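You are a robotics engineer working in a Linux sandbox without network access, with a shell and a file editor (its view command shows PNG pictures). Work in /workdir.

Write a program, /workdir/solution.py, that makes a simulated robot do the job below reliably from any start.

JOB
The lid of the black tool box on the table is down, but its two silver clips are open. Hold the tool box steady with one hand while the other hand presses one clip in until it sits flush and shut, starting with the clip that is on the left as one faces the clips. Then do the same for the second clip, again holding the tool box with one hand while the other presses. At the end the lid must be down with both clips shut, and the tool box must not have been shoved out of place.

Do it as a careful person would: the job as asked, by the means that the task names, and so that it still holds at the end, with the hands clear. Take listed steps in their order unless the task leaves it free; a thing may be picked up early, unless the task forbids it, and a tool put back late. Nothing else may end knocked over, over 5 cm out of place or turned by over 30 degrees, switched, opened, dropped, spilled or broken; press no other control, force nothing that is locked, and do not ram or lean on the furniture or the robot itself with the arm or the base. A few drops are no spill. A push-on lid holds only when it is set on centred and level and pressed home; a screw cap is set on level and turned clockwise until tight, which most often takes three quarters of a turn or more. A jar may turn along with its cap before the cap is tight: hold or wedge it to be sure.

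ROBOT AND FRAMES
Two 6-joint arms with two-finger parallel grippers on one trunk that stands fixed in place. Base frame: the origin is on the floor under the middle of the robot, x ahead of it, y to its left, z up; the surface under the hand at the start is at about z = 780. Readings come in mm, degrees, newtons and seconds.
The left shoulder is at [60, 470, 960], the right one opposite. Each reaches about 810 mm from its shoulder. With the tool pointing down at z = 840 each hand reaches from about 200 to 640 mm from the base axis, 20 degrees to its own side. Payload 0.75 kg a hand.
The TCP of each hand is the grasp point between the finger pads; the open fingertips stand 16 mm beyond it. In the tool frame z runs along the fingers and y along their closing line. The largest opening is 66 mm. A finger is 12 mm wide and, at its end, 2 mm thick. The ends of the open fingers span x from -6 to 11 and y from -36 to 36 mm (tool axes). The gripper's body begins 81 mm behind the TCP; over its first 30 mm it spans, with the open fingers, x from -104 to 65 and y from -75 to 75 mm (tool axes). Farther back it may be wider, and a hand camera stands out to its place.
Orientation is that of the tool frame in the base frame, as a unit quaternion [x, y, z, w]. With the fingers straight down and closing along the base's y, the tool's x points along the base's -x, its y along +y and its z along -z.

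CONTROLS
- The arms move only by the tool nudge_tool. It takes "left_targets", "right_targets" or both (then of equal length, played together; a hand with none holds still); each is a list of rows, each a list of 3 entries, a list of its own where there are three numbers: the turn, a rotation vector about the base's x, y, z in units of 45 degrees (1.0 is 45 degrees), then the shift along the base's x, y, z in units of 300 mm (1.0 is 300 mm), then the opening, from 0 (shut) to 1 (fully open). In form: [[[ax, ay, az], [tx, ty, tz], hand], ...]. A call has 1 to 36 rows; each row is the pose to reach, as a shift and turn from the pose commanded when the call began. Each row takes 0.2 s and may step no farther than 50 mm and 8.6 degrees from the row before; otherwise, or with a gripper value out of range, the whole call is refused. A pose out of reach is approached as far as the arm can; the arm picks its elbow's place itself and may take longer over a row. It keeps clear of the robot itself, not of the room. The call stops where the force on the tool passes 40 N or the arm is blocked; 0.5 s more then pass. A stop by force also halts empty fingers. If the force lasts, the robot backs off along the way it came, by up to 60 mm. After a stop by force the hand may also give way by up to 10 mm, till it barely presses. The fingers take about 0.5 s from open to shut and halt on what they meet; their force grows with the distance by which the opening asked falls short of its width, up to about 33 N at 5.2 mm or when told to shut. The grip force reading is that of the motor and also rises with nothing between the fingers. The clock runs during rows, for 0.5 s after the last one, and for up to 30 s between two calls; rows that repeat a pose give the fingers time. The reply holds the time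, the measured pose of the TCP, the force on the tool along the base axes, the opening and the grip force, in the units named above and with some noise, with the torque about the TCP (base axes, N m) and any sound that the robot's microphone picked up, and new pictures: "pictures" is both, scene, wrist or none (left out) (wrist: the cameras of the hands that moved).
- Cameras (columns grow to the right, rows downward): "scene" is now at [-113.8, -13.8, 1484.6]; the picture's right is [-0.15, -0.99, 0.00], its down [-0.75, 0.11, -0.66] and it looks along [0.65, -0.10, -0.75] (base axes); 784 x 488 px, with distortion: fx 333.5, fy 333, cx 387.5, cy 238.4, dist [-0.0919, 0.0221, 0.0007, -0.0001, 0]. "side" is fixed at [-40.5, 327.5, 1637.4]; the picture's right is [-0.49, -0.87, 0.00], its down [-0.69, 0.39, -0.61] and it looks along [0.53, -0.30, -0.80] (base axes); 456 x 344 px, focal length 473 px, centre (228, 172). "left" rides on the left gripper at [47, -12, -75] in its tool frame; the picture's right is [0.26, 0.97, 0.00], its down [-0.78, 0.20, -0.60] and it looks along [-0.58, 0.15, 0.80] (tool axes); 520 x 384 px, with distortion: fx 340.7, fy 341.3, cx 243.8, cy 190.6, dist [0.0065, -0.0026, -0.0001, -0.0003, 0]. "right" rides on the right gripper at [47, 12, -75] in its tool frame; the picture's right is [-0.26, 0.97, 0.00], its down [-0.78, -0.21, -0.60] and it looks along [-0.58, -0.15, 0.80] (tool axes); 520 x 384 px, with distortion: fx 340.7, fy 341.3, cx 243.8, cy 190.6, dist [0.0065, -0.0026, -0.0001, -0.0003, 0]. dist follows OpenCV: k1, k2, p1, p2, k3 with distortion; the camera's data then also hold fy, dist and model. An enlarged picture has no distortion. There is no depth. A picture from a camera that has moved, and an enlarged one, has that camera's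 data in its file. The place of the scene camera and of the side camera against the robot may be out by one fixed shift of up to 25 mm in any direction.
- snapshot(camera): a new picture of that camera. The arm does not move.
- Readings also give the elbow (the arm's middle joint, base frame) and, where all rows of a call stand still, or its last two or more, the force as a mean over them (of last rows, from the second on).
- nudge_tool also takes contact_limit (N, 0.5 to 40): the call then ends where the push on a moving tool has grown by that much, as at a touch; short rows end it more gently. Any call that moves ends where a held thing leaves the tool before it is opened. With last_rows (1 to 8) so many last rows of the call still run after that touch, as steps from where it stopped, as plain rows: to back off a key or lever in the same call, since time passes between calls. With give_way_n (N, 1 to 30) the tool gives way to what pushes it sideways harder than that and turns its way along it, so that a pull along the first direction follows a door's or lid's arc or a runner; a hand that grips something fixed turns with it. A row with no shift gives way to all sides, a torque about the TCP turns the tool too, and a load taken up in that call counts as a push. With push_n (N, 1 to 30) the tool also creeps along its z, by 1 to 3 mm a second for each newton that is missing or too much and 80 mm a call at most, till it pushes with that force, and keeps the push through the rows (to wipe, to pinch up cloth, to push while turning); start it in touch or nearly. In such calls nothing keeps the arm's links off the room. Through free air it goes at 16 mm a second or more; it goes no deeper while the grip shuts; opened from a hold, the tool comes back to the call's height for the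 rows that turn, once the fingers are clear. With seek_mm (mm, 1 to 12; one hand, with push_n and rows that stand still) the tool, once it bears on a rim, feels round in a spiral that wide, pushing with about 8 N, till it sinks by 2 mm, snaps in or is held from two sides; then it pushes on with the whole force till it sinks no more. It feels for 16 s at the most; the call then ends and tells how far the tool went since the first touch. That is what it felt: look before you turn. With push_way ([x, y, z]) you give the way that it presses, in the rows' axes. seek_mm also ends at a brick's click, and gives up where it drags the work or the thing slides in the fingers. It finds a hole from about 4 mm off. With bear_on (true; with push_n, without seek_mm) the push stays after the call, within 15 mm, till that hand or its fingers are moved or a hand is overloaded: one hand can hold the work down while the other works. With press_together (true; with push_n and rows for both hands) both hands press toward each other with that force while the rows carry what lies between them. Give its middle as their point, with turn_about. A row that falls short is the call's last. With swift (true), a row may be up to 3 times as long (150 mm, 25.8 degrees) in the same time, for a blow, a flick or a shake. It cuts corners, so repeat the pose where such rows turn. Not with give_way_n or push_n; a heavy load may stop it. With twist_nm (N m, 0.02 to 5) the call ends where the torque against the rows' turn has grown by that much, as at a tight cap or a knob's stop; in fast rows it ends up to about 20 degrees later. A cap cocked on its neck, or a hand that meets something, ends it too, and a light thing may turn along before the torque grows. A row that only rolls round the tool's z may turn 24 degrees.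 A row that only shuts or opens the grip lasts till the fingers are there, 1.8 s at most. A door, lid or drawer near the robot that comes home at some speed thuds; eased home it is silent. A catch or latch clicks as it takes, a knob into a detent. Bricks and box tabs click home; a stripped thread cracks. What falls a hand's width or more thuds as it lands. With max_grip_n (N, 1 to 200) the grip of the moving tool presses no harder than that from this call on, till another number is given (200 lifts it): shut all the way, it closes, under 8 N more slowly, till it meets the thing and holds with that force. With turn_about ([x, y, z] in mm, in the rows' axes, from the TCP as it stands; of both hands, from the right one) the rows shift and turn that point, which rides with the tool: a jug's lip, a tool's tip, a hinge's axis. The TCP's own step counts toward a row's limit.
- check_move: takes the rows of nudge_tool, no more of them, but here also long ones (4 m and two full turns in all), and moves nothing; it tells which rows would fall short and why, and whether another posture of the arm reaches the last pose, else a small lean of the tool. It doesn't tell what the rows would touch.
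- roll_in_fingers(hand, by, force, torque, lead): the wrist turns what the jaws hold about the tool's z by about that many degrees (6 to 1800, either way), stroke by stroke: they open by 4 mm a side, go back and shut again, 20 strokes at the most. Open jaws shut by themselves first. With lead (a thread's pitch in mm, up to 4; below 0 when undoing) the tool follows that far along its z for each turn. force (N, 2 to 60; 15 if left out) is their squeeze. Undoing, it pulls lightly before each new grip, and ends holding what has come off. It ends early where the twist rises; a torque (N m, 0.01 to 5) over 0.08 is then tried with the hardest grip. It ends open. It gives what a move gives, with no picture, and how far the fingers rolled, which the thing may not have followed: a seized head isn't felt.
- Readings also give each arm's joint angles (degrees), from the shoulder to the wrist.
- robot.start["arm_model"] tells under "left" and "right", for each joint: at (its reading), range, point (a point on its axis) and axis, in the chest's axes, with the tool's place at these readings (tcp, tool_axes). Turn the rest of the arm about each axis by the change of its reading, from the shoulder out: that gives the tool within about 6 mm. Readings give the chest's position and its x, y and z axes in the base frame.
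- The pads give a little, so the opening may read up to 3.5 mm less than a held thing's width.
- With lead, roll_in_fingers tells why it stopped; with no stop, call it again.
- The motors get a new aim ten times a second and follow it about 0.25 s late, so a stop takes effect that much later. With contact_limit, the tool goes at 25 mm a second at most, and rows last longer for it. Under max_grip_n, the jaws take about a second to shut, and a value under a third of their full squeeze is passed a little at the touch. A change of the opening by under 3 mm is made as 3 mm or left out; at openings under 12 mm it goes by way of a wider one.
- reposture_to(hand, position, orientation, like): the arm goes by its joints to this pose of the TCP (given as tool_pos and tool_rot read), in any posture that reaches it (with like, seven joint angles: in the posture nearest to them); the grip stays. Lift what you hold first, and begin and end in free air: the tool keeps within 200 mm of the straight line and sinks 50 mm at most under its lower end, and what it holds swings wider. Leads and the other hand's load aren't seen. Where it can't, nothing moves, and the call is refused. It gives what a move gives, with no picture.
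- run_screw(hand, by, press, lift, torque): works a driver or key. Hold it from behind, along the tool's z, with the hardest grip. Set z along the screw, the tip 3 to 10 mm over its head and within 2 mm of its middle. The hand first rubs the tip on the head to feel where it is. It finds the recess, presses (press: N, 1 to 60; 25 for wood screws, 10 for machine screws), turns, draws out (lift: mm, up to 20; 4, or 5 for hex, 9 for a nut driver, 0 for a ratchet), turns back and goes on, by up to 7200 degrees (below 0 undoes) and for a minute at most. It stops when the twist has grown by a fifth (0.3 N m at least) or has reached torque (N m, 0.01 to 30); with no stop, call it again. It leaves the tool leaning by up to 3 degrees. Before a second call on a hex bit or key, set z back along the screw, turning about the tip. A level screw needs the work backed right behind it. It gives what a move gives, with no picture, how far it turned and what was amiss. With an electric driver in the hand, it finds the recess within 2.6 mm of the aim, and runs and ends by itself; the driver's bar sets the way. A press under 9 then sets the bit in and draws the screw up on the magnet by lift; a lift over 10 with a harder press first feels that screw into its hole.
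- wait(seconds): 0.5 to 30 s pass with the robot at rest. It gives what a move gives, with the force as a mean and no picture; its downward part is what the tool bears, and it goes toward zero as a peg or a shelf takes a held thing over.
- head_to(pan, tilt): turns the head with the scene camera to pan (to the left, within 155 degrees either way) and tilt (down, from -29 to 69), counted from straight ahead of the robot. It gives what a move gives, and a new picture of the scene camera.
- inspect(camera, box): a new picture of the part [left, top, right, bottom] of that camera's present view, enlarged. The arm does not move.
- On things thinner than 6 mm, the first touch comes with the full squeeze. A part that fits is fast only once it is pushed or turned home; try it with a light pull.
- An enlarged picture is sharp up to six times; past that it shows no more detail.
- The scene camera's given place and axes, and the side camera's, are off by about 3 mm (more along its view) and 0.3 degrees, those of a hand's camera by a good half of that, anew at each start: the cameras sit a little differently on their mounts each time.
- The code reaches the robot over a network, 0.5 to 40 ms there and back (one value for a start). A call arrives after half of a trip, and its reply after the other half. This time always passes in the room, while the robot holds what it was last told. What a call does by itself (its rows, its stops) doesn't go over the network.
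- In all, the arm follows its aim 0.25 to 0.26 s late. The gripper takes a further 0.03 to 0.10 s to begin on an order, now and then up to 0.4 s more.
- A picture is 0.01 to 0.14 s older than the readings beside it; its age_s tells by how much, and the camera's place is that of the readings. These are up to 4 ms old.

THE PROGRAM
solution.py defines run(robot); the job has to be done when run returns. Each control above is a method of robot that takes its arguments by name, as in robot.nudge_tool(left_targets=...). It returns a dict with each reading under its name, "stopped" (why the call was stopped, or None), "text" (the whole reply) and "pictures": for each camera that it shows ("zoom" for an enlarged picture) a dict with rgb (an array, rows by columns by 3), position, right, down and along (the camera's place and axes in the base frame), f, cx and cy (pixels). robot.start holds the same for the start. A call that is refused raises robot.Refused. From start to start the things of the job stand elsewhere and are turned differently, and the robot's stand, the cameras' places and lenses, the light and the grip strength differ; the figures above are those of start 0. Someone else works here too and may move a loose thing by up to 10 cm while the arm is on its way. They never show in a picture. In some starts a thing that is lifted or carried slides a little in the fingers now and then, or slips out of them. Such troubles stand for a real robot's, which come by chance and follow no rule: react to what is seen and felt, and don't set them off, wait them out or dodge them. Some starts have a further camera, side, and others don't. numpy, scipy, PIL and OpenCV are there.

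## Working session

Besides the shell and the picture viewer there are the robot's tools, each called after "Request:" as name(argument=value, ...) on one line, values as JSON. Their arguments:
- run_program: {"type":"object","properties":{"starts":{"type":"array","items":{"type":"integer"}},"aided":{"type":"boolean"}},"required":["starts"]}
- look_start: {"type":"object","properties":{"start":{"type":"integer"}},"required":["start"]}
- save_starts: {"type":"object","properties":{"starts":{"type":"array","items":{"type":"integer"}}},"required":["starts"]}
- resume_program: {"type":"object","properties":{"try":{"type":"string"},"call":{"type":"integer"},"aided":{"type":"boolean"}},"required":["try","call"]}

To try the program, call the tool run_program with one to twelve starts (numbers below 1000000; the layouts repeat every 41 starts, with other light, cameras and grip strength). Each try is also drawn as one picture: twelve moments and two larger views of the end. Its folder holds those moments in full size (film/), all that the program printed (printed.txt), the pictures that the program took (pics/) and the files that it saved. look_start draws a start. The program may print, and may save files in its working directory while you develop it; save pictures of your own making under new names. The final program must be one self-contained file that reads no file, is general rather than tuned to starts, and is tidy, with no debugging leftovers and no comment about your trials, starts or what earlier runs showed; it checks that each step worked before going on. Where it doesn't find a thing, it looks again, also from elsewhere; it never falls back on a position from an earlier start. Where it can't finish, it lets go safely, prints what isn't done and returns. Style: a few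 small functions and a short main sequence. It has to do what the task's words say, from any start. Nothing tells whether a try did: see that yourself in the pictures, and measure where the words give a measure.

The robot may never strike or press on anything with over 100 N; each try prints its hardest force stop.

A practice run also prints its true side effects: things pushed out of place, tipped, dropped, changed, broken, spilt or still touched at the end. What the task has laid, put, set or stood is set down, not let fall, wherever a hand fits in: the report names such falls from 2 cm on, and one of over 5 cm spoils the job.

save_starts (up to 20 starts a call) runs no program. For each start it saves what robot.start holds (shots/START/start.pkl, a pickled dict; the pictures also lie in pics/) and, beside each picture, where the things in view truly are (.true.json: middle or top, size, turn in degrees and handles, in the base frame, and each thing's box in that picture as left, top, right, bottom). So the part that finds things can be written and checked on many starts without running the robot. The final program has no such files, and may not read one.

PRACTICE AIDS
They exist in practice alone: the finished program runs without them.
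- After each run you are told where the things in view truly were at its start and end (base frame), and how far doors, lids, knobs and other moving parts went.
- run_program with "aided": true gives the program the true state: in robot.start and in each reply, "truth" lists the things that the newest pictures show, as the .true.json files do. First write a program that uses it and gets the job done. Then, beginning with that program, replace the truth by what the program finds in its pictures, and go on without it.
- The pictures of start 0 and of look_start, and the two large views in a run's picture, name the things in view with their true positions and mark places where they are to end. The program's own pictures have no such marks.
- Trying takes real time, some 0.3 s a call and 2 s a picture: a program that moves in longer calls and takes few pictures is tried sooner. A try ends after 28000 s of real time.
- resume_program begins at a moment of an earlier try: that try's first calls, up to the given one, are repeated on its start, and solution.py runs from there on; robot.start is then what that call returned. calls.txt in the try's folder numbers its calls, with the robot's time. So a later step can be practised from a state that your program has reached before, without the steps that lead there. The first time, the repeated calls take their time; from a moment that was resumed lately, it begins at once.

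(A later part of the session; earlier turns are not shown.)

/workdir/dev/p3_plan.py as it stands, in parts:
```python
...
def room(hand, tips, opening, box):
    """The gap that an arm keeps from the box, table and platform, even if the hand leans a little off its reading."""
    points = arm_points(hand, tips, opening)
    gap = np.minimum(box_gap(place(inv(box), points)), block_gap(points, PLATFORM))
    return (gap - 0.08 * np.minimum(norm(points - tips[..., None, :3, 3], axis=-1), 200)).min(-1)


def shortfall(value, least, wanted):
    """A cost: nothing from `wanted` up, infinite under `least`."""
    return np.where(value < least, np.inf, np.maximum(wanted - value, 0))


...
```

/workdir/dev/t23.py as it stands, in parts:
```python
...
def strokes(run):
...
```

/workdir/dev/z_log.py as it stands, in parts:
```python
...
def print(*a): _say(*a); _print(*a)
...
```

```bash
cd /workdir/dev; cat p4_robot.py p5_job.py
```

```text
# ---------------------------------------------------------------- moving and looking

class Rig:
    """The robot, and what is known so far of the box."""

    def __init__(self, robot):
        self.robot, self.reading = robot, robot.start
        self.opening = {hand: JAW for hand in SHOULDER}
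        self.lag = {hand: np.zeros(6) for hand in SHOULDER}
        self.offsets = {hand: np.zeros(3) for hand in SHOULDER}
        self.leans = {hand: np.eye(4) for hand in SHOULDER}
        self.swings = {side: OPEN for side in SIDES.values()}
        self.scene_shift = np.zeros(3)
        self.box = self.home = None
        self.front_seen = False

    def call(self, control, **arguments):
        try:
            reply = getattr(self.robot, control)(**arguments)
        except self.robot.Refused as refusal:
            raise Trouble(f"{control} was refused: {refusal}") from refusal
        self.reading = reply if "left_tool_pos" in reply else self.reading
        return reply

    def tip(self, hand):
        axes = Rotation.from_quat(self.reading[f"{hand}_tool_rot"]).as_matrix()
        return pose(self.reading[f"{hand}_tool_pos"], axes) @ pose(TIP_BEYOND_TCP * Z)

    def joints(self, hand):
        return inverse(hand, self.tip(hand))[0]

    def bearing(self, hand):
        return bool(self.reading.get(f"{hand}_still pressing with"))

    def command(self, hand, tips, **options):
        """Shifts and turns a hand's command as these poses do from the first one on."""
        tcps = tips @ pose(-TIP_BEYOND_TCP * Z)
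        for first in range(0, len(tcps) - 1, 24):
            shifts, turns = change(tcps[first], tcps[first + 1:first + 25])
            rows = [[(degrees / 45).tolist(), (shift / 300).tolist(), self.opening[hand] / JAW]
                    for shift, degrees in zip(shifts, turns)]
            stopped = self.call("nudge_tool", **{f"{hand}_targets": rows}, **options)["stopped"]
            if stopped or norm(change(self.tip(hand), tips[first + len(rows)])[0]) > 70:
                self.lag[hand] = np.zeros(6)
                raise Trouble(f"the {hand} hand was held up ({stopped})")

    def follow(self, hand, tips):
        """Takes a hand along poses, the first of which is where it is. A joint that turns back first takes up its lag."""
        joints = inverse(hand, tips)[0]
        lag, commands = self.lag[hand], [joints[0]]
        for before, after in zip(joints, joints[1:]):
            needed = np.where(np.abs(after - before) > 0.06, np.sign(after - before) * JOINT_LAG, lag)
            if np.abs(needed - lag).max() > 0.5:
                commands.append(before + needed - self.lag[hand])
            lag = needed
            commands.append(after + lag - self.lag[hand])
        self.command(hand, forward(hand, np.array(commands))[0])
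        stuck = np.abs(self.joints(hand) - joints[0]) < 0.15
        self.lag[hand] = np.clip(lag + stuck * (joints[-1] - joints[0]), -JOINT_LAG, JOINT_LAG)

    def push(self, hand, tips, force, way, **options):
        """Takes a hand along poses while it creeps on the given way till it pushes with that force."""
        before = self.joints(hand)
        self.command(hand, tips, push_n=force, push_way=list(map(float, way)), **options)
        went = self.joints(hand) - before
        self.lag[hand] = np.where(np.abs(went) > 0.3, np.sign(went) * JOINT_LAG, self.lag[hand])

    def still(self, hand, rows):
        return np.tile(self.tip(hand), (rows + 1, 1, 1))

    def set_opening(self, hand, opening):
        if opening != self.opening[hand]:
            self.opening[hand] = opening
            self.command(hand, self.still(hand, 3))

    def settle(self, hand, goal, within, step=12, tries=5):
        """Goes straight to a pose, making up for what the soft joints leave over."""
        for _ in range(tries):
            shift, degrees = change(self.tip(hand), goal)
            if norm(shift) < within and norm(degrees) < 2:
                return
            self.follow(hand, line(self.tip(hand), goal, step))
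        if norm(change(self.tip(hand), goal)[0]) > within + 8:
            raise Trouble(f"the {hand} hand does not get to its place")

    def sweep(self, hand, tips):
        """Goes through poses in short steps, never back to one that it has passed. Tells whether it got through."""
        in_vain = 0
        for before, tip in zip(tips, tips[1:]):
            way = change(before, tip)[0] / norm(change(before, tip)[0])
            while (behind := change(self.tip(hand), tip)[0] @ way) > 2.5:
                self.follow(hand, line(self.tip(hand), tip, 12))
                in_vain = in_vain + behind if change(self.tip(hand), tip)[0] @ way > behind - 1.5 else 0
                if in_vain > 12:
                    return False
        return True

    def travel(self, hand, goal, opening):
        self.set_opening(hand, opening)
        if norm(change(self.tip(hand), goal)[0]) > 25:
            other = arm_points(OTHER[hand], self.tip(OTHER[hand]), self.opening[OTHER[hand]])
            self.follow(hand, plan_route(hand, self.tip(hand), goal, opening, self.box_for(hand), other))
        self.settle(hand, goal, 8)

    def park(self, hand):
        if self.box is not None:
            return self.travel(hand, PARK[hand], self.opening[hand])
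        shift = change(self.tip(hand), PARK[hand])[0]
        self.settle(hand, moved(self.tip(hand), shift * (0.2, 0.2, 0.45)), 10, 24)
        self.settle(hand, PARK[hand], 10, 24)

    def view(self, camera, window=None):
        """A new picture, or an enlarged part of one, with the arms masked out."""
        if window:
            picture = self.call("inspect", camera=camera, box=window)["pictures"]["zoom"]
        else:
            picture = self.call("snapshot", camera=camera)["pictures"][camera]
        arms = {hand: arm_parts(hand, self.tip(hand), self.opening[hand]) for hand in SHOULDER}
        if camera == "scene":
            return View({**picture, "position": picture["position"] + self.scene_shift}, arms["left"] + arms["right"])
        return View(picture, arms[camera][:2] + arms[OTHER[camera]])

    def locate(self):
        """Looks where the box is now."""
        view = self.view("scene")
        box, _, share = view.fit(self.box, upright_spread(45, 9, 1), whole_box(8), 5000)
        if share < GOOD_FIT:
            box, _, share = search_table(view)
            box = box if box[:3, 0] @ self.box[:3, 0] > 0 else moved(box, degrees=180 * Z)
        if share < GOOD_FIT:
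            raise Trouble("the box is not in sight")
        self.box = level(box)

    def disturbed(self):
        """Whether someone else has moved the box since the last look; if so, it now belongs where they put it."""
        before = self.box
        self.locate()
        if near(before, self.box, 12, 4):
            return False
        self.home = self.box @ inv(before) @ self.home
        return True

    def expect_unmoved(self):
        if self.disturbed():
            raise Trouble("the box has been moved")

    def box_for(self, hand):
        """Where the box is by that hand's readings."""
        return moved(self.box, self.offsets[hand])

    def fit_by_hand(self, hand, view, outline, doubt=12):
        """Fits the box in a hand's picture. That hand's readings lean by some degrees about its tip."""
        guess, spread = self.box_for(hand), np.diag([doubt, doubt, 10, 3.5, 3.5, 3.5])
        spread[:3, 3:] = np.radians(3.5) * np.cross(np.eye(3), change(self.tip(hand), guess)[0]).T
        return view.fit(guess, spread, outline, 15000)

    def learn(self, hand, seen):
        """Notes how far a hand's readings are off, by where its camera has just seen the box."""
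        tip = self.tip(hand)
        true = self.box @ inv(seen) @ tip
        self.offsets[hand], self.leans[hand] = change(true, tip)[0], pose(axes=true[:3, :3].T @ tip[:3, :3])

    def see_lid(self, hand):
        """Tells whether a hand's camera finds the box from above, and learns from it."""
        view = self.view(hand)
        for outline in (lid_alone, whole_box(4, self.swings)):
            seen, _, share = self.fit_by_hand(hand, view, outline, 20)
            if share > GOOD_FIT:
                self.learn(hand, seen)
        return share > GOOD_FIT

    def aim(self, hand, tips):
        """What a hand that has just seen the box must read to have these poses in the box frame."""
        return self.box_for(hand) @ tips @ self.leans[hand]

# ---------------------------------------------------------------- the job

def find_box(rig):
    """Finds the box and its front with the scene camera, turning the head if need be."""
    for pan, tilt in ((0, 48), (20, 45), (-20, 45), (0, 58)):
        rig.call("head_to", pan=pan, tilt=tilt)
        view = rig.view("scene")
        box, _, share = search_table(view)
        if share > GOOD_FIT:
            rig.scene_shift[2] += TABLE_Z - box[2, 3]
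            rig.box = rig.home = level(face_the_right_way(rig.view("scene", view.window(box)), level(box), rig.swings))
            return rig.locate()
    raise Trouble("the box is not in sight")


def align_scene_camera(rig):
    """Has a hand look down on the box to learn how far off the scene camera's stated place is."""
    for hand, lookout in plan_surveys(rig.box):
        rig.travel(hand, lookout, JAW)
        rig.expect_unmoved()
        seen = rig.see_lid(hand)
        rig.park(hand)
        if seen:
            error = rig.offsets[hand] * (0.8, 0.8, 0)       # the rest is likelier the hand's own
            rig.scene_shift += error
            rig.box, rig.home, rig.offsets[hand] = moved(rig.box, error), moved(rig.home, error), np.zeros(3)
            return


def take_handle(rig, hand, grip):
    view, cost = plan_view(hand, rig.box_for(hand), HANDLE_Z * Z, Z, rig.box @ grip)
    if not np.isfinite(cost):
        raise Trouble("the handle can't be seen from close by")
    rig.travel(hand, view, JAW)
    rig.expect_unmoved()
    if not rig.see_lid(hand):
        raise Trouble(f"the {hand} camera does not find the handle")
    goal = rig.aim(hand, grip)
    rig.set_opening(hand, GRIP_OPENING)
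    rig.settle(hand, goal @ pose(-35 * Z), 3)
    rig.settle(hand, moved(goal, 5 * Z), 3)
    rig.push(hand, rig.still(hand, 6), 3, -Z)
    rig.set_opening(hand, 0)
    if not 6 < rig.reading[f"{hand}_grip_width"] < 20:
        raise Trouble("the fingers missed the handle")


def drag(rig, hand, held, shift, twist):
    """Moves the hand that has the handle across, twisted ahead of the box, bearing down so that the lid stays shut.

    Gives how much farther the command has gone than the hand.
    """
    slip = change(rig.box @ held, rig.tip(hand))[1][2]
    goal = moved(rig.box, shift, (twist - slip) * Z) @ inv(rig.box) @ rig.tip(hand)
    goal[:3, :3] = about(Z, twist) @ (rig.box @ held)[:3, :3]
    lead = np.zeros(3)
    for _ in range(4):
        goal[2, 3] = rig.tip(hand)[2, 3]
        if near(rig.tip(hand), goal, 3, 2.5):
            break
        rig.push(hand, line(rig.tip(hand), goal, 7), 3, -Z)
        lead += change(rig.tip(hand), goal)[0] * (1, 1, 0)
    return lead


def next_shift(rig, hand, held, goal):
    """Toward the goal; or, since the box turns only while it slides, to one side of it while some turn is missing."""
    shift, degrees = change(rig.box, goal)
    if norm(shift) < 10 and abs(degrees[2]) > 2:
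        swing = np.clip(abs(degrees[2]) / TURN_PER_MM / 2, 8, 25)
        asides = moved(goal, np.outer((-swing - 8, -swing, swing, swing + 8), rig.box[:3, 1]))
        cost = (norm(change(asides, rig.home)[0], axis=1) + 5 * np.maximum(15 - off_platform(asides), 0)
                + 3 * np.maximum(inverse(hand, asides @ held)[1] - REACH, 0)
                + 2 * norm(change(asides, goal)[0], axis=1) + shortfall(norm(change(asides, rig.box)[0], axis=1), 8, 8))
        shift = change(rig.box, asides[cost.argmin()])[0]
    return shift * min(1, 45 / norm(shift))


def slide_box(rig, goal):
    """Slides and turns the box to a goal by its handle."""
    plan = plan_grip(rig.box, goal)
    if not plan:
        raise Trouble("the handle is out of reach")
    hand, grip = plan
    take_handle(rig, hand, grip)
    rig.locate()
    held, lead = inv(rig.box) @ rig.tip(hand), np.zeros(3)
    for _ in range(16):
        if near(rig.box, goal, 5, 2):
            break
        shift, missing = next_shift(rig, hand, held, goal), change(rig.box, goal)[1][2]
        twist = missing + np.clip(2 * missing, -SLACK, SLACK)
        lead += drag(rig, hand, held, 0 * X, np.clip(twist, -TWIST, TWIST))
        most = TWIST + 0.6 * TURN_PER_MM * norm(shift)
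        lead += drag(rig, hand, held, shift, np.clip(twist, -most, most))
        rig.locate()
    rig.push(hand, line(rig.tip(hand), moved(rig.tip(hand), -lead), 7), 3, -Z)
    drag(rig, hand, held, 0 * X, 0)
    withdraw(rig)
    rig.locate()


def bear_down(rig, hand):
    """Has a hand on the lid press down and stay so, unless it still does; a stop by force ends that."""
    if not rig.bearing(hand):
        rig.push(hand, rig.still(hand, 12), HOLD_FORCE, -Z, bear_on=True)
    if not rig.bearing(hand):
        raise Trouble("the holding hand does not press on the lid")


def hold_box(rig, hand, hold):
    """Sets the shut fingers on the lid and holds the box down with them."""
    spot = rig.box_for(hand) @ hold
    rig.travel(hand, moved(spot, HOVER * Z), 0)
    rig.expect_unmoved()
    rig.settle(hand, moved(spot, 18 * Z), 4)
    bear_down(rig, hand)
    if not near(rig.tip(hand), spot, 32, 10):
        raise Trouble("the holding hand is not on the lid")
    rig.expect_unmoved()


def check_clip(rig, hand, side):
    """Reads a hook's swing with a hand's camera."""
    view = rig.view(hand)

    def fit(swing):
        return rig.fit_by_hand(hand, view, whole_box(4, {**rig.swings, side: swing}))

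    seen = max(fit(OPEN), fit(SHUT), key=lambda found: found[1])[0]
    seen = fit(read_swing(view, seen, side)[0])[0]
    swing, share = read_swing(view, seen, side)
    if share < CLIP_FIT:
        if not rig.front_seen:
            rig.box, rig.home = moved(rig.box, degrees=180 * Z), moved(rig.home, degrees=180 * Z)
        raise Trouble("the clip is not in sight")
    rig.swings[side], rig.front_seen = swing, True
    rig.learn(hand, seen)


def look_at_clip(rig, plan, side):
    """Brings the pressing hand before the clip, and once more where its readings prove to be well off."""
    hand = plan.presser
    rig.travel(hand, rig.box_for(hand) @ plan.view, JAW)
    rig.expect_unmoved()
    check_clip(rig, hand, side)
    if not near(rig.tip(hand), rig.aim(hand, plan.view), 20, 8):
        rig.settle(hand, rig.aim(hand, plan.view), 6)
        check_clip(rig, hand, side)


def press(rig, plan, side, force, deeper):
    """Comes in under the hook's tab, carries the hook up and over, presses it home and goes back to look."""
    hand, front, home = plan.presser, -rig.box[:3, 1], -side * rig.box[:3, 0]
    swings = np.linspace(min(rig.swings[side], SHUT - 15), SHUT - 6, 9)
    outside, *path = rig.aim(hand, moved(stroke(plan.entry[:3, :3], side, swings), deeper * Y))
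    lookout = rig.tip(hand)
    rig.set_opening(hand, 0)
    rig.settle(hand, moved(outside, 8 * Z + 8 * front), 5)
    for tip in (outside, moved(outside, -12 * front), path[0]):
        rig.settle(hand, tip, 2.8, tries=3)
    with suppress(Trouble):                             # the next look tells how far the hook has gone
        if rig.sweep(hand, path):
            behind = change(rig.tip(hand), path[-1])[0] @ home
            rig.follow(hand, line(rig.tip(hand), moved(path[-1], (3 - behind) * home), 12))
            rig.push(hand, rig.still(hand, 10), force, home)
    rig.settle(hand, moved(rig.tip(hand), 8 * (front - home)), 4)
    rig.settle(hand, moved(rig.tip(hand), 20 * front), 5)
    rig.settle(hand, lookout, 6)
    rig.set_opening(hand, JAW)
    check_clip(rig, hand, side)


def bring_in_reach(rig, side):
    """Gives a plan for that clip; where no hand can get at it, the box is turned first."""
    def plan():
        return plan_clip(rig.box, side, rig.offsets) or plan_clip(rig.box, side, rig.offsets)

    rig.disturbed()
    if not (found := plan()):
        slide_box(rig, plan_swivel(rig.box, rig.home, side, rig.offsets))
        if not (found := plan()):
            raise Trouble("the clip is out of reach")
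    return found


def shut_clip(rig, side):
    plan = bring_in_reach(rig, side)
    hold_box(rig, OTHER[plan.presser], plan.hold)
    look_at_clip(rig, plan, side)
    for force, deeper, doubt in PRESSES:
        if rig.swings[side] < SHUT - 1:
            bear_down(rig, OTHER[plan.presser])
            press(rig, plan, side, force, deeper)
        if rig.swings[side] > SHUT - doubt:
            withdraw(rig)
            return rig.locate()
    raise Trouble("the clip does not go home")


def put_box_back(rig):
    if rig.home is not None:
        rig.disturbed()
        if not near(rig.box, rig.home, 10, 3.5):
            slide_box(rig, rig.home)
        if not near(rig.box, rig.home, 10, 3.5):
            raise Trouble("the box is not back in its place")


def withdraw(rig):
    """Lets go, takes each hand off the box, up from the lid or else back along its fingers, and parks both."""
    for hand in sorted(SHOULDER, key=lambda hand: rig.tip(hand)[2, 3]):
        tip = rig.tip(hand)
        over_lid = tip[2, 3] - rig.offsets[hand][2] > TABLE_Z + HEIGHT - 25
        if over_lid and rig.opening[hand] == 0 and rig.reading[f"{hand}_grip_width"] > 5:
            rig.set_opening(hand, GRIP_OPENING + 8)
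        if rig.box is not None and room(hand, tip, rig.opening[hand], rig.box_for(hand)) < 15:
            away = Z if over_lid else -tip[:3, 2]
            with suppress(Trouble):
                rig.settle(hand, moved(tip, 45 * away), 10, tries=2)
        rig.park(hand)


def persist(rig, what, step, *arguments):
    """Tries a step till it has worked, with the hands clear between tries."""
    for _ in range(5):
        try:
            step(rig, *arguments)
            return True
        except Trouble as trouble:
            print(f"{what}: {trouble}")
        with suppress(Trouble):
            withdraw(rig)
    return False


def run(robot):
    rig = Rig(robot)
    steps = [("parking the arms", withdraw), ("finding the box", find_box), ("looking at the box", align_scene_camera)]
    steps += [(f"shutting the {name} clip", shut_clip, side) for name, side in SIDES.items()]
    left_over = [step[0] for step in dropwhile(lambda step: persist(rig, *step), steps)]
    if not persist(rig, "putting the box back", put_box_back):
        left_over.append("putting the box back")
    print("Not done: " + ", ".join(left_over) if left_over else "Both clips are shut and the box is in its place.")
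```

```bash
cd /workdir/dev; cat p2_vis.py; cat mk.sh z_log.py sm.py
```

```text
# ---------------------------------------------------------------- finding the box in a picture

def outline_of_rod(start, end, radius, eye, facing=()):
    """The lines where sight grazes a rod; of a rounded edge, those on the quarter that `facing` spans."""
    start, end = np.array(start, float), np.array(end, float)
    along = (end - start) / norm(end - start)
    toward = eye - start - along * ((eye - start) @ along)
    sine = min(radius / norm(toward), 1)
    toward /= norm(toward)
    outs = [toward * sine + side * np.cross(along, toward) * np.sqrt(1 - sine ** 2) for side in (-1, 1)]
    return [(start + radius * out, end + radius * out) for out in outs if all(out @ way >= 0 for way in facing)]


def outline_of_block(block, frame, eye):
    """The edges between a block's seen and unseen faces."""
    ends = np.array(block, float)
    eye = place(inv(frame), [eye])[0]
    seen = np.array([eye < ends[0], eye > ends[1]])
    lines = []
    for axis, i, j in product(range(3), (0, 1), (0, 1)):
        a, b = (axis + 1) % 3, (axis + 2) % 3
        if seen[i, a] != seen[j, b]:
            line = ends.copy()
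            line[:, a], line[:, b] = ends[i, a], ends[j, b]
            lines.append(place(frame, line))
    return lines


def outline_of_shell(eye):
    a, b, c = HALF_LENGTH - ROUNDING, HALF_DEPTH - ROUNDING, HEIGHT - ROUNDING
    lines = outline_of_rod([-56, 0, HANDLE_Z], [56, 0, HANDLE_Z], HANDLE_RADIUS, eye) if eye[2] > HEIGHT else []
    for s in (-1, 1):
        lines += outline_of_rod([-a, s * b, c], [a, s * b, c], ROUNDING, eye, (s * Y, Z))
        lines += outline_of_rod([s * a, -b, c], [s * a, b, c], ROUNDING, eye, (s * X, Z))
        for t in (-1, 1):
            lines += outline_of_rod([s * a, t * b, 15], [s * a, t * b, c], ROUNDING, eye, (s * X, t * Y))
        if eye[2] > HEIGHT:
            lines += outline_of_rod([s * 60, 0, HANDLE_Z - 3], [s * 69, 0, HEIGHT], HANDLE_RADIUS, eye)
        for height in (SEAM, 3):
            if s * eye[1] > HALF_DEPTH + 20:
                lines.append(([-a, s * HALF_DEPTH, height], [a, s * HALF_DEPTH, height]))
            if s * eye[0] > HALF_LENGTH + 20:
                lines.append(([s * HALF_LENGTH, -b, height], [s * HALF_LENGTH, b, height]))
    return lines


def hidden_by(block, frame, points, eye):
    low, high = np.array(block, float)
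    points, eye = place(inv(frame), points), place(inv(frame), [eye])
    with np.errstate(divide="ignore", invalid="ignore"):
        crossings = np.sort([(low + 0.3 - points) / (eye - points), (high - 0.3 - points) / (eye - points)], 0)
    return np.maximum(crossings[0].max(1), 0) < np.minimum(crossings[1].min(1), 1)


def sample(lines, step):
    """Points along lines: rows of position and direction."""
    rows = [np.zeros((0, 6))]
    for start, end in np.array(lines, float):
        count = max(round(norm(end - start) / step), 1)
        points = start + np.outer((np.arange(count) + 0.5) / count, end - start)
        rows.append(np.c_[points, np.tile((end - start) / norm(end - start), (count, 1))])
    return np.concatenate(rows)


def hook_blocks(side, swing):
    return [(block, hook_frame(side, swing)) for block in HOOK]


def edges_of_blocks(blocks, eye, step):
    edges = sample([line for block, frame in blocks for line in outline_of_block(block, frame, eye)], step)
    shell = ([-HALF_LENGTH + 3, -HALF_DEPTH, 0], [HALF_LENGTH - 3, HALF_DEPTH, HEIGHT - 6])
    hidden = [hidden_by(block, frame, edges[:, :3], eye) for block, frame in blocks + [(shell, np.eye(4))]]
    return edges[~np.any(hidden, 0)]


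def edges_of_fittings(eye, swings, step):
    blocks = [(LIFT_TAB, np.eye(4))] + [(part, mirror(side)) for part in (PIN, HINGE) for side in (-1, 1)]
    return edges_of_blocks(blocks + [block for hook in swings.items() for block in hook_blocks(*hook)], eye, step)


def whole_box(step, swings=()):
    """Gives what shows of the box from a place in its frame, with the hooks in `swings` (side: degrees)."""
    return lambda eye: np.r_[sample(outline_of_shell(eye), step), edges_of_fittings(eye, dict(swings), step / 3)]


def lid_alone(eye):
    edges = sample(outline_of_shell(eye), 3)
    return edges[edges[:, 2] > HEIGHT - ROUNDING]


class View:
    """A picture's edges, sorted by direction, for matching the box's outline against them."""
    DIRECTIONS = 12

    def __init__(self, picture, in_the_way=()):
        self.camera = pose(picture["position"], np.c_[picture["right"], picture["down"], picture["along"]])
        self.focal = np.array([picture["f"], picture.get("fy", picture["f"])])
        self.centre = np.array([picture["cx"], picture["cy"]]) - 0.5
        rgb = np.ascontiguousarray(picture["rgb"], np.uint8)
        if "dist" in picture:
            lens = np.array([[self.focal[0], 0, self.centre[0]], [0, self.focal[1], self.centre[1]], [0, 0, 1]])
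            rgb = cv2.undistort(rgb, lens, np.array(picture["dist"], float))
        self.rgb = rgb
        self.free = np.pad(np.ones(np.subtract(rgb.shape[:2], 8), np.uint8), 4)
        for part in in_the_way:
            part = place(inv(self.camera), part)
            if (part[:, 2] > 10).sum() > 2:
                cv2.fillConvexPoly(self.free, cv2.convexHull(self.pixels(part[part[:, 2] > 10]).astype(np.int32)), 0)
        self.free = cv2.erode(self.free, np.ones((7, 7), np.uint8)).astype(bool)
        self.find_edges()

    def find_edges(self):
        log = np.log(self.rgb.astype(np.float32) + 20)
        grey = log.mean(2, keepdims=True)
        channels = np.dstack([cv2.GaussianBlur(grey, (0, 0), 1.1), 2 * cv2.GaussianBlur(log - grey, (0, 0), 1.6)])
        dy, dx = np.gradient(channels, axis=(0, 1))
        doubled = ((dx + 1j * dy) ** 2).sum(2)
        strength, across = np.sqrt(np.abs(doubled)), np.angle(doubled) / 2
        grain = cv2.medianBlur(np.clip(2000 * strength, 0, 255).astype(np.uint8), 41) / 2000
        floor = np.maximum(2.5 * np.minimum(1.2 * grain, np.median(strength)), 0.006)
        slopes = [np.clip(100 * strength / floor * way(across), -3e4, 3e4).astype(np.int16) for way in (np.cos, np.sin)]
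        self.edge = (cv2.Canny(*slopes, 90, 150, L2gradient=True) > 0) & self.free
        self.weight = strength / (strength + floor)
        self.nearest = np.array([
            distance_transform_edt(~(self.edge & (np.cos(2 * (across - angle)) > 0.83)), None, False, True)[::-1]
            for angle in np.arange(self.DIRECTIONS) * np.pi / self.DIRECTIONS], np.int16).transpose(0, 2, 3, 1)

    def pixels(self, points):
        return points[..., :2] / np.maximum(points[..., 2:], 1) * self.focal + self.centre

    def window(self, box):
        """The part of the picture around the box: left, top, right, bottom."""
        pixels = self.pixels(place(inv(self.camera) @ box, list(product((-225, 225), (-145, 145), (0, 215)))))
        return np.clip([pixels.min(0), pixels.max(0)], 0, self.free.shape[::-1]).astype(int).ravel().tolist()

    def eye(self, box):
        return (inv(box) @ self.camera)[:3, 3]

    def match(self, boxes, edges):
        """For each pose and edge point: where it is, its normal, the way to the nearest like edge, and that one's weight."""
        boxes = inv(self.camera) @ boxes
        points = place(boxes, edges[:, :3])
        pixels = self.pixels(points)
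        along = self.pixels(place(boxes, edges[:, :3] + edges[:, 3:])) - pixels
        across = np.arctan2(along[..., 0], -along[..., 1])
        column, row = np.moveaxis(np.clip(pixels + 0.5, 0, np.subtract(self.free.shape[::-1], 1)).astype(int), -1, 0)
        found = self.nearest[np.round(across / np.pi * self.DIRECTIONS).astype(int) % self.DIRECTIONS, row, column]
        seen = self.free[row, column] & (points[..., 2] > 40)
        normals = np.stack([np.cos(across), np.sin(across)], -1)
        return points, normals, found - pixels, seen, self.weight[found[..., 1], found[..., 0]]

    def support(self, boxes, edges, tolerance):
        """How much of the edges the picture bears out, and how many of their points are in sight."""
        _, _, miss, seen, weight = self.match(boxes, edges)
        return (seen * weight * np.exp(-(miss ** 2).sum(-1) / (2 * tolerance ** 2))).sum(-1), seen.sum(-1)

    def share(self, box, edges, tolerance=1.5):
        borne_out, seen = self.support(box, edges, tolerance)
        return borne_out / (seen + 5)

    def score(self, boxes, edges, tolerance):
        borne_out, seen = self.support(boxes, edges, tolerance)
        return borne_out - 0.2 * seen

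    def snap(self, boxes, edges, tolerances, guess, spread):
        """Pulls poses onto the picture's edges; `spread` (6 x 6) is how far they may be from the guess."""
        stiffness = inv(spread @ spread.T)
        for tolerance in tolerances:
            points, normals, miss, seen, weight = self.match(boxes, edges)
            depth = np.maximum(points[..., 2:], 40)
            slope = normals * self.focal / depth
            slope = np.concatenate([slope, -(slope * points[..., :2] / depth).sum(-1, keepdims=True)], -1)
            slope = slope @ self.camera[:3, :3].T
            levers = edges[:, :3] @ np.swapaxes(boxes[:, :3, :3], 1, 2)
            rows = np.concatenate([slope, np.radians(np.cross(levers, slope))], -1)
            weight = seen * weight / (1 + (miss ** 2).sum(-1) / tolerance ** 2) ** 2 / (2 * tolerance) ** 2
            weighted = np.swapaxes(rows * weight[..., None], 1, 2)
            pull = weighted @ (miss * normals).sum(-1, keepdims=True)
            pull += stiffness @ np.concatenate(change(boxes, guess), -1)[..., None]
            step = np.linalg.solve(weighted @ rows + stiffness, pull)[..., 0]
            boxes = moved(boxes, step[:, :3], step[:, 3:])
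        return boxes

    def fit(self, guess, spread, outline, tries):
        """The box's pose near a guess, its score, and the share of its outline that the picture bears out."""
        edges = outline(self.eye(guess))
        offsets = RANDOM.normal(size=(tries, 6)) * RANDOM.uniform(0.1, 1.3, (tries, 1)) @ spread.T
        boxes = moved(guess, offsets[:, :3], offsets[:, 3:])
        scores = np.concatenate([self.score(boxes[i:i + 200], edges[::3], 7) for i in range(0, tries, 200)])
        boxes = boxes[np.argsort(-scores)[:tries // 50]]
        for tolerances in ((12, 9, 7, 5, 4, 3, 2, 2), (7, 5, 4, 3, 2, 2)):
            boxes = self.snap(boxes, edges, tolerances, guess, spread)
            box = boxes[np.argmax(self.score(boxes, edges, 1.5))]
            edges = outline(self.eye(box))
            boxes = moved(box, np.outer(np.arange(-48, 49, 4), box[:3, 0]))     # long edges leave this way loose
        box = self.snap(box[None], edges, (3, 3, 2, 2, 1.5, 1.5), guess, spread)[0]
        return box, self.score(box, edges, 1.5), self.share(box, edges)


def standing(x, y, yaw):
    return pose(np.stack(np.broadcast_arrays(x, y, TABLE_Z), -1), about(Z, yaw))


def upright_spread(mm, degrees, height=8):
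    return np.diag([mm, mm, height, 0.2, 0.2, degrees])


def level(box):
    return standing(box[0, 3], box[1, 3], np.degrees(np.arctan2(box[1, 0], box[0, 0])))


def near(box, other, mm, degrees):
    shift, spin = change(box, other)
    return norm(shift) < mm and norm(spin) < degrees


def search_table(view):
    """The best fit of the box anywhere on the table, whichever way it faces."""
    found = []
    for y, yaw in product(range(-375, 451, 75), range(0, 180, 4)):
        edges = sample(outline_of_shell(view.eye(standing(520, y, yaw))), 20)
        boxes = standing(*np.array(list(product(range(280, 780, 11), range(y - 33, y + 34, 11)))).T, yaw)
        scores = view.score(boxes, edges, 3)
        found.append((scores.max(), boxes[scores.argmax()]))
    fits = [view.fit(box, upright_spread(8, 2), whole_box(10), 100) for _, box in sorted(found, key=lambda f: -f[0])[:12]]
    return max(fits, key=lambda fit: fit[1])


def face_the_right_way(view, box, swings):
    """Of the box and the box turned round, the one whose clips and hinges are where the picture has them."""
    ways = []
    for guess in (box, moved(box, degrees=180 * Z)):
        fitted = view.fit(guess, upright_spread(3, 1), whole_box(8, swings), 200)[0]
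        edges = edges_of_fittings(view.eye(fitted), swings, 2)
        ways.append((view.share(fitted, edges[np.abs(edges[:, 3]) < 0.5]), fitted))
    return max(ways, key=lambda way: way[0])[1]


def read_swing(view, box, side):
    """How far a hook has swung up, and the share of its outline that the picture bears out there."""
    swings = np.arange(OPEN - 6, SHUT + 9, 1.5)
    outlines = [edges_of_blocks(hook_blocks(side, swing), view.eye(box), 1.5) for swing in swings]
    best = np.argmax([view.score(box, edges, 2) for edges in outlines])
    return swings[best], view.share(box, outlines[best], 2)
#!/bin/sh
cd /workdir/dev; cat p[0-9]*.py "$@" > ../solution.py


# ---- dev logging (not part of the final program)
import pickle, time, sys
np.set_printoptions(precision=1,suppress=True,linewidth=170)
_LOG=[]; _T={}; _TXT=[]; _print=print
def _say(*a): _TXT.append(' '.join(map(str,a)))
def print(*a): _say(*a); _print(*a)
def _tell(r):
    for t in r.get('truth',[]):
        if 'tool box' in t['name']: _T[t['name'][:1]+t['name'][-1:]]=t.get('now') if 'now' in t else (*t['centre'][:2],t['yaw'])
    return list(_T.values())
def _b(b): return None if b is None else np.r_[b[:2,3],np.degrees(np.arctan2(b[1,0],b[0,0]))]
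_call=Rig.call
def _c(self,c,**a):
    r=_call(self,c,**a); _tell(r)
    if c in('snapshot','inspect') or c=='nudge_tool': _LOG.append((c,a,dict(r,text=r['text'] if r.get('stopped') else ''),dict(self.opening),dict(self.swings),self.box,self.scene_shift.copy(),dict(self.reading,pictures=None)))
    self.n=getattr(self,'n',0)+1
    if r.get('stopped'): print('  STOP',self.n,r['stopped'][:120])
    return r
Rig.call=_c
_fit=View.fit; _S=[0]
def _f(self,*a,**k):
    r=_fit(self,*a,**k); _S[0]=r[2]; return r
View.fit=_f
def _wrap(owner,name,say):
    f=getattr(owner,name)
    def g(*a,**k):
        r=f(*a,**k); _say(name[:6],say(r,*a)); return r
    setattr(owner,name,g)
class _G:
    def __getattr__(s,k): return globals()[k]
    def __setattr__(s,k,v): globals()[k]=v
_wrap(Rig,'locate',lambda r,rig:f'#{rig.n} {_b(rig.box)} {_S[0]:.2f} {_tell({})}')
_wrap(Rig,'fit_by_hand',lambda r,rig,h,v,*a:f'#{rig.n} {h} {_S[0]:.2f} {change(rig.box@inv(r[0])@rig.tip(h),rig.tip(h))[0]} {change(rig.box,r[0])[1]}')
_wrap(_G(),'read_swing',lambda r,*a:f'{r[0]} {r[1]:.2f} {_tell({})}')
_wrap(_G(),'plan_swivel',lambda r,b,h,*s:f'{_b(r)} {_b(r)-_b(h)}')
_wrap(_G(),'hold_box',lambda r,rig,h,p:f'{h} {p[:2,3]} {change(rig.box@p,rig.tip(h))[0]}')
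_wrap(_G(),'take_handle',lambda r,rig,h,p:f'{h} {p[:3,2]*10} {change(rig.box@p,rig.tip(h))[0]} {rig.reading[h+"_grip_width"]}')
_wrap(_G(),'press',lambda r,rig,p,*a:f'{p.presser} c{p.cost:.0f} z{p.entry[:3,2]*10} x{p.entry[:3,0]*10} r{inverse(p.presser,rig.box@p.entry)[1]:.0f}')
_wrap(Rig,'sweep',lambda r,rig,h,t:f'#{rig.n} {r} {change(t[-1],rig.tip(h))[0]@rig.box[:3,:3]}')
_run=run
def run(robot):
    try: _run(robot)
    finally:
        pickle.dump(_LOG,open('log.pkl','wb'))
        open('full.txt','w').write('\n'.join(_TXT)+'\n')
import sys,re,glob
for run in sys.argv[1:]:
    print('==',run); L=open(f'/workdir/runs/{run}/full.txt').read().split('\n'); out=[]; surveyed=0
    for i,l in enumerate(L):
        if l.startswith('fit_by'):
            nxt=[x for x in L[i+1:i+3] if x.startswith('fit_by')]
            if nxt and nxt[0].split()[1]==l.split()[1]: continue
            t=re.sub(r'\s+',' ',l[7:]); 
            if L[i+1].startswith('read_s'):
                w=L[i+1].split(); m=re.findall(r'-?[\d.]+',L[i+1]); t+=f' SW {w[1]} {w[2]} true {90-float(m[-3]):.0f},{90-float(m[-2]):.0f}' if len(m)>5 else f' SW {w[1]} {w[2]}'
            surveyed+=1
            if surveyed>1: out.append(t)
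        elif l.startswith('locate'):
            m=[float(x) for x in re.findall(r'-?[\d.]+',l)]
            if surveyed==2 and len(m)>7: out[-1]+=f' resid {m[1]-m[5]:.0f} {m[2]-m[6]:.0f} {m[3]-m[7]:.1f} sh {m[4]}'; surveyed+=1
        elif l and not l.startswith(('read_s','hold_b','Both')): out.append(re.sub(r'\s+',' ',l)[:110])
    print('\n'.join(out))
```

```bash
cd /workdir/dev; cat t45.py; grep -n LEAST p*.py
```

```text
import dv
from dv import *
O={h:0*X for h in SHOULDER}
for i in [29,16,22,21,12,6,23,10,26,11,27,0][int(sys.argv[1])::2]:
    B=true_box(truth(i)); s=f'{i:2d}'
    for L in (0,-6):
        dv.LEAST=L; s+=' ||'
        for dx in(-14,0,12):
            s+=' |'
            for sg in(-1,1):
                b=moved(B,dx*X); p=plan_clip(b,sg,O)
                s+=' ------' if p is None else f' {p.cost:3.0f}/{room(p.presser,b@p.entry,0,b):2.0f}'
    print(s,flush=True)
p3_plan.py:119:        cost = cost[order] + 3 * shortfall(room(hand, here @ strokes[order], 0, here)[:, 1:].min(-1), LEAST, 4)
```

```bash
cd /workdir/dev; python3 - <<'E'
s=open('p3_plan.py').read()
old="""        cost = cost[order] + 3 * shortfall(room(hand, here @ strokes[order], 0, here)[:, 1:].min(-1), LEAST, 4)
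"""
new="""        gaps = room(hand, here @ strokes[order], 0, here)
        cost = cost[order] + 3 * shortfall(gaps[:, 1:].min(-1), -6, 4) + 0.5 * shortfall(gaps[:, 0], -30, 0)
"""
assert old in s
open('p3_plan.py','w').write(s.replace(old,new))
E
./mk.sh z_log.py; python3 -c "
import sys; sys.path.insert(0,'/workdir'); import solution; print('ok')"; cp -r /workdir/dev /workdir/dev_bak3 2>/dev/null; du -sh /workdir/dev /workdir/runs; df -h /workdir | tail -1
```

```text
ok
348K	/workdir/dev
4.3G	/workdir/runs
/dev/vda        252G  5.9G   76G   8% /
```

Request:
run_program(starts=[111,70,104,94,98,62,44,50,64,67,88,41], aided=true)

```text
start 111: the program ran to its end; ended at 210 s after 109 calls; force stops 0; side effects: none; picture: runs/028_start111/film.png
truly, at the start (base frame, mm): tool box middle [457.0, 16.0, 842.0], turned -76.0 degrees; left tool box hook middle [313.0, 115.0, 870.0], turned to 90.0 degrees (shut 0.0, open 90.0); right tool box hook middle [379.0, -141.0, 870.0], turned to 90.0 degrees (shut 0.0, open 90.0); tool box lid middle [452.0, 14.0, 946.0], turned to -0.0 degrees (shut 0.0, open 105.0)
truly, at the end (base frame, mm): tool box middle [459.0, 16.0, 842.0], turned -75.0 degrees; left tool box hook middle [318.0, 102.0, 900.0], turned to 0.3 degrees (shut 0.0, open 90.0); right tool box hook middle [377.0, -127.0, 900.0], turned to 0.1 degrees (shut 0.0, open 90.0)
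truly, parts that move: left tool box hook turns from 0 (shut) to 90 (open) degrees: 90 at the start, -0 to 90 on the way, 0.3 at the end; right tool box hook turns from 0 (shut) to 90 (open) degrees: 90 at the start, -0 to 90 on the way, 0.1 at the end; tool box lid turns from 0 (shut) to 105 (open) degrees: -0 at the start, -0 to -0 on the way, -0 at the end
Both clips are shut and the box is in its place.

start 70: the program ran to its end; ended at 217 s after 108 calls; force stops 0; side effects: none; picture: runs/028_start70/film.png
truly, at the start (base frame, mm): tool box middle [457.0, 16.0, 842.0], turned -76.0 degrees; left tool box hook middle [313.0, 115.0, 870.0], turned to 90.0 degrees (shut 0.0, open 90.0); right tool box hook middle [379.0, -141.0, 870.0], turned to 90.0 degrees (shut 0.0, open 90.0); tool box lid middle [452.0, 15.0, 946.0], turned to -0.0 degrees (shut 0.0, open 105.0)
truly, at the end (base frame, mm): tool box middle [460.0, 16.0, 842.0], turned -76.0 degrees; left tool box hook middle [319.0, 102.0, 900.0], turned to 0.4 degrees (shut 0.0, open 90.0); right tool box hook middle [378.0, -128.0, 900.0], turned to 0.1 degrees (shut 0.0, open 90.0)
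truly, parts that move: left tool box hook turns from 0 (shut) to 90 (open) degrees: 90 at the start, -0 to 90 on the way, 0.4 at the end; right tool box hook turns from 0 (shut) to 90 (open) degrees: 90 at the start, -0 to 90 on the way, 0.1 at the end; tool box lid turns from 0 (shut) to 105 (open) degrees: -0 at the start, -0 to -0 on the way, -0 at the end
Both clips are shut and the box is in its place.

start 104: the program ran to its end; ended at 209 s after 109 calls; force stops 0; side effects: none; picture: runs/028_start104/film.png
truly, at the start (base frame, mm): tool box middle [455.0, -63.0, 842.0], turned -101.0 degrees; left tool box hook middle [367.0, 89.0, 870.0], turned to 90.0 degrees (shut 0.0, open 90.0); right tool box hook middle [318.0, -171.0, 870.0], turned to 90.0 degrees (shut 0.0, open 90.0); tool box lid middle [450.0, -62.0, 946.0], turned to -0.0 degrees (shut 0.0, open 105.0)
truly, at the end (base frame, mm): tool box middle [457.0, -64.0, 842.0], turned -101.0 degrees; left tool box hook middle [366.0, 75.0, 900.0], turned to 0.3 degrees (shut 0.0, open 90.0); right tool box hook middle [322.0, -158.0, 900.0], turned to 0.1 degrees (shut 0.0, open 90.0)
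truly, parts that move: left tool box hook turns from 0 (shut) to 90 (open) degrees: 90 at the start, -0 to 90 on the way, 0.3 at the end; right tool box hook turns from 0 (shut) to 90 (open) degrees: 90 at the start, -0 to 90 on the way, 0.1 at the end; tool box lid turns from 0 (shut) to 105 (open) degrees: -0 at the start, -0 to -0 on the way, -0 at the end
Both clips are shut and the box is in its place.

start 94: the program ran to its end; ended at 260 s after 144 calls; force stops 0; side effects: none; picture: runs/028_start94/film.png
truly, at the start (base frame, mm): tool box middle [463.0, -33.0, 842.0], turned -137.0 degrees; left tool box hook middle [482.0, 141.0, 870.0], turned to 90.0 degrees (shut 0.0, open 90.0); right tool box hook middle [288.0, -38.0, 870.0], turned to 90.0 degrees (shut 0.0, open 90.0); tool box lid middle [460.0, -29.0, 946.0], turned to -0.0 degrees (shut 0.0, open 105.0)
truly, at the end (base frame, mm): tool box middle [465.0, -34.0, 842.0], turned -138.0 degrees; left tool box hook middle [477.0, 131.0, 900.0], turned to 0.4 degrees (shut 0.0, open 90.0); right tool box hook middle [300.0, -26.0, 900.0], turned to 0.1 degrees (shut 0.0, open 90.0)
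truly, parts that move: left tool box hook turns from 0 (shut) to 90 (open) degrees: 90 at the start, -0 to 90 on the way, 0.4 at the end; right tool box hook turns from 0 (shut) to 90 (open) degrees: 90 at the start, -0 to 90 on the way, 0.1 at the end; tool box lid turns from 0 (shut) to 105 (open) degrees: -0 at the start, -0 to -0 on the way, -0 at the end
Both clips are shut and the box is in its place.

start 98: the program ran to its end; ended at 212 s after 108 calls; force stops 0; side effects: none; picture: runs/028_start98/film.png
truly, at the start (base frame, mm): tool box middle [446.0, 37.0, 842.0], turned -31.0 degrees; left tool box hook middle [274.0, 5.0, 870.0], turned to 90.0 degrees (shut 0.0, open 90.0); right tool box hook middle [501.0, -129.0, 870.0], turned to 90.0 degrees (shut 0.0, open 90.0); tool box lid middle [443.0, 32.0, 946.0], turned to -0.0 degrees (shut 0.0, open 105.0)
truly, at the end (base frame, mm): tool box middle [452.0, 38.0, 842.0], turned -29.0 degrees; left tool box hook middle [293.0, -4.0, 900.0], turned to 0.4 degrees (shut 0.0, open 90.0); right tool box hook middle [500.0, -120.0, 900.0], turned to 0.1 degrees (shut 0.0, open 90.0)
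truly, parts that move: left tool box hook turns from 0 (shut) to 90 (open) degrees: 90 at the start, -0 to 90 on the way, 0.4 at the end; right tool box hook turns from 0 (shut) to 90 (open) degrees: 90 at the start, -0 to 90 on the way, 0.1 at the end; tool box lid turns from 0 (shut) to 105 (open) degrees: -0 at the start, -0 to -0 on the way, -0 at the end
Both clips are shut and the box is in its place.

start 62: the program ran to its end; ended at 327 s after 199 calls; force stops 0; side effects: none; picture: runs/028_start62/film.png
truly, at the start (base frame, mm): tool box middle [435.0, -105.0, 842.0], turned -160.0 degrees; left tool box hook middle [520.0, 48.0, 870.0], turned to 90.0 degrees (shut 0.0, open 90.0); right tool box hook middle [272.0, -42.0, 870.0], turned to 90.0 degrees (shut 0.0, open 90.0); tool box lid middle [433.0, -100.0, 946.0], turned to -0.0 degrees (shut 0.0, open 105.0)
truly, at the end (base frame, mm): tool box middle [434.0, -102.0, 842.0], turned -160.0 degrees; left tool box hook middle [506.0, 47.0, 900.0], turned to 0.6 degrees (shut 0.0, open 90.0); right tool box hook middle [283.0, -34.0, 900.0], turned to 0.2 degrees (shut 0.0, open 90.0); tool box lid middle [432.0, -97.0, 946.0], turned to -0.0 degrees (shut 0.0, open 105.0)
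truly, parts that move: left tool box hook turns from 0 (shut) to 90 (open) degrees: 90 at the start, -0 to 90 on the way, 0.6 at the end; right tool box hook turns from 0 (shut) to 90 (open) degrees: 90 at the start, -0 to 90 on the way, 0.2 at the end; tool box lid turns from 0 (shut) to 105 (open) degrees: -0 at the start, -0 to -0 on the way, -0 at the end
Both clips are shut and the box is in its place.

start 44: the program ran to its end; ended at 447 s after 306 calls; force stops 0; side effects: none; picture: runs/028_start44/film.png
truly, at the start (base frame, mm): tool box middle [453.0, -44.0, 842.0], turned 106.0 degrees; left tool box hook middle [600.0, -139.0, 870.0], turned to 90.0 degrees (shut 0.0, open 90.0); right tool box hook middle [527.0, 115.0, 870.0], turned to 90.0 degrees (shut 0.0, open 90.0); tool box lid middle [458.0, -43.0, 946.0], turned to -0.0 degrees (shut 0.0, open 105.0)
truly, at the end (base frame, mm): tool box middle [447.0, -42.0, 842.0], turned 108.0 degrees; left tool box hook middle [593.0, -120.0, 900.0], turned to 0.7 degrees (shut 0.0, open 90.0); right tool box hook middle [521.0, 106.0, 900.0], turned to 0.2 degrees (shut 0.0, open 90.0)
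truly, parts that move: left tool box hook turns from 0 (shut) to 90 (open) degrees: 90 at the start, -0 to 90 on the way, 0.7 at the end; right tool box hook turns from 0 (shut) to 90 (open) degrees: 90 at the start, -0 to 90 on the way, 0.2 at the end; tool box lid turns from 0 (shut) to 105 (open) degrees: -0 at the start, -0 to -0 on the way, -0 at the end
Both clips are shut and the box is in its place.

start 50: the program ran to its end; ended at 411 s after 266 calls; force stops 0; side effects: none; picture: runs/028_start50/film.png
truly, at the start (base frame, mm): tool box middle [493.0, -120.0, 842.0], turned 114.0 degrees; left tool box hook middle [651.0, -195.0, 870.0], turned to 90.0 degrees (shut 0.0, open 90.0); right tool box hook middle [545.0, 47.0, 870.0], turned to 90.0 degrees (shut 0.0, open 90.0); tool box lid middle [498.0, -118.0, 946.0], turned to -0.0 degrees (shut 0.0, open 105.0)
truly, at the end (base frame, mm): tool box middle [492.0, -124.0, 842.0], turned 113.0 degrees; left tool box hook middle [644.0, -188.0, 900.0], turned to 0.6 degrees (shut 0.0, open 90.0); right tool box hook middle [551.0, 30.0, 900.0], turned to 0.2 degrees (shut 0.0, open 90.0)
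truly, parts that move: left tool box hook turns from 0 (shut) to 90 (open) degrees: 90 at the start, -0 to 90 on the way, 0.6 at the end; right tool box hook turns from 0 (shut) to 90 (open) degrees: 90 at the start, -0 to 90 on the way, 0.2 at the end; tool box lid turns from 0 (shut) to 105 (open) degrees: -0 at the start, -0 to -0 on the way, -0 at the end
Both clips are shut and the box is in its place.

start 64: the program ran to its end; ended at 337 s after 196 calls; force stops 0; side effects: none; picture: runs/028_start64/film.png
truly, at the start (base frame, mm): tool box middle [428.0, -54.0, 842.0], turned 144.0 degrees; left tool box hook middle [602.0, -38.0, 870.0], turned to 90.0 degrees (shut 0.0, open 90.0); right tool box hook middle [389.0, 117.0, 870.0], turned to 90.0 degrees (shut 0.0, open 90.0); tool box lid middle [431.0, -50.0, 946.0], turned to -0.0 degrees (shut 0.0, open 105.0)
truly, at the end (base frame, mm): tool box middle [430.0, -54.0, 842.0], turned 143.0 degrees; left tool box hook middle [594.0, -33.0, 900.0], turned to 0.5 degrees (shut 0.0, open 90.0); right tool box hook middle [405.0, 109.0, 900.0], turned to 0.2 degrees (shut 0.0, open 90.0)
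truly, parts that move: left tool box hook turns from 0 (shut) to 90 (open) degrees: 90 at the start, -0 to 90 on the way, 0.5 at the end; right tool box hook turns from 0 (shut) to 90 (open) degrees: 90 at the start, -0 to 90 on the way, 0.2 at the end; tool box lid turns from 0 (shut) to 105 (open) degrees: -0 at the start, -0 to -0 on the way, -0 at the end
Both clips are shut and the box is in its place.

start 67: the program ran to its end; ended at 333 s after 209 calls; force stops 0; side effects: none; picture: runs/028_start67/film.png
truly, at the start (base frame, mm): tool box middle [491.0, 233.0, 842.0], turned 26.0 degrees; left tool box hook middle [424.0, 72.0, 870.0], turned to 90.0 degrees (shut 0.0, open 90.0); right tool box hook middle [661.0, 188.0, 870.0], turned to 90.0 degrees (shut 0.0, open 90.0); tool box lid middle [494.0, 228.0, 946.0], turned to -0.0 degrees (shut 0.0, open 105.0)
truly, at the end (base frame, mm): tool box middle [495.0, 233.0, 842.0], turned 25.0 degrees; left tool box hook middle [436.0, 79.0, 900.0], turned to 0.6 degrees (shut 0.0, open 90.0); right tool box hook middle [651.0, 179.0, 900.0], turned to 0.2 degrees (shut 0.0, open 90.0); swing handle middle [596.0, -560.0, 1167.0], turned to 38.0 degrees (shut 0.0, open 50.0); tool box lid middle [497.0, 228.0, 946.0], turned to -0.0 degrees (shut 0.0, open 105.0)
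truly, parts that move: left tool box hook turns from 0 (shut) to 90 (open) degrees: 90 at the start, -0 to 90 on the way, 0.6 at the end; right tool box hook turns from 0 (shut) to 90 (open) degrees: 90 at the start, -0 to 90 on the way, 0.2 at the end; tool box lid turns from 0 (shut) to 105 (open) degrees: -0 at the start, -0 to -0 on the way, -0 at the end; swing handle turns from 0 (shut) to 50 (open) degrees: 38 at the start, 38 to 38 on the way, 38 at the end
Both clips are shut and the box is in its place.

start 88: the program ran to its end; ended at 211 s after 111 calls; force stops 0; side effects: none; picture: runs/028_start88/film.png
truly, at the start (base frame, mm): tool box middle [440.0, 1.0, 842.0], turned 18.0 degrees; left tool box hook middle [350.0, -149.0, 870.0], turned to 90.0 degrees (shut 0.0, open 90.0); right tool box hook middle [601.0, -67.0, 870.0], turned to 90.0 degrees (shut 0.0, open 90.0); tool box lid middle [442.0, -4.0, 946.0], turned to -0.0 degrees (shut 0.0, open 105.0)
truly, at the end (base frame, mm): tool box middle [441.0, 0.0, 842.0], turned 18.0 degrees; left tool box hook middle [364.0, -146.0, 900.0], turned to 0.3 degrees (shut 0.0, open 90.0); right tool box hook middle [589.0, -73.0, 900.0], turned to 0.1 degrees (shut 0.0, open 90.0)
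truly, parts that move: left tool box hook turns from 0 (shut) to 90 (open) degrees: 90 at the start, -0 to 90 on the way, 0.3 at the end; right tool box hook turns from 0 (shut) to 90 (open) degrees: 90 at the start, -0 to 90 on the way, 0.1 at the end; tool box lid turns from 0 (shut) to 105 (open) degrees: -0 at the start, -0 to -0 on the way, -0 at the end; swing handle turns from 0 (shut) to 50 (open) degrees: 38 at the start, 38 to 38 on the way, 38 at the end
Both clips are shut and the box is in its place.

start 41: the program ran to its end; ended at 285 s after 153 calls; force stops 0; side effects: none; picture: runs/028_start41/film.png
truly, at the start (base frame, mm): tool box middle [452.0, 33.0, 842.0], turned 170.0 degrees; left tool box hook middle [602.0, 125.0, 870.0], turned to 90.0 degrees (shut 0.0, open 90.0); right tool box hook middle [341.0, 169.0, 870.0], turned to 90.0 degrees (shut 0.0, open 90.0); tool box lid middle [453.0, 39.0, 946.0], turned to -0.0 degrees (shut 0.0, open 105.0)
truly, at the end (base frame, mm): tool box middle [459.0, 30.0, 842.0], turned 169.0 degrees; left tool box hook middle [598.0, 120.0, 900.0], turned to 0.3 degrees (shut 0.0, open 90.0); right tool box hook middle [365.0, 166.0, 900.0], turned to 0.1 degrees (shut 0.0, open 90.0)
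truly, parts that move: left tool box hook turns from 0 (shut) to 90 (open) degrees: 90 at the start, -0 to 90 on the way, 0.3 at the end; right tool box hook turns from 0 (shut) to 90 (open) degrees: 90 at the start, -0 to 90 on the way, 0.1 at the end; tool box lid turns from 0 (shut) to 105 (open) degrees: -0 at the start, -0 to -0 on the way, -0 at the end
shutting the left clip: the clip is not in sight
Both clips are shut and the box is in its place.
```

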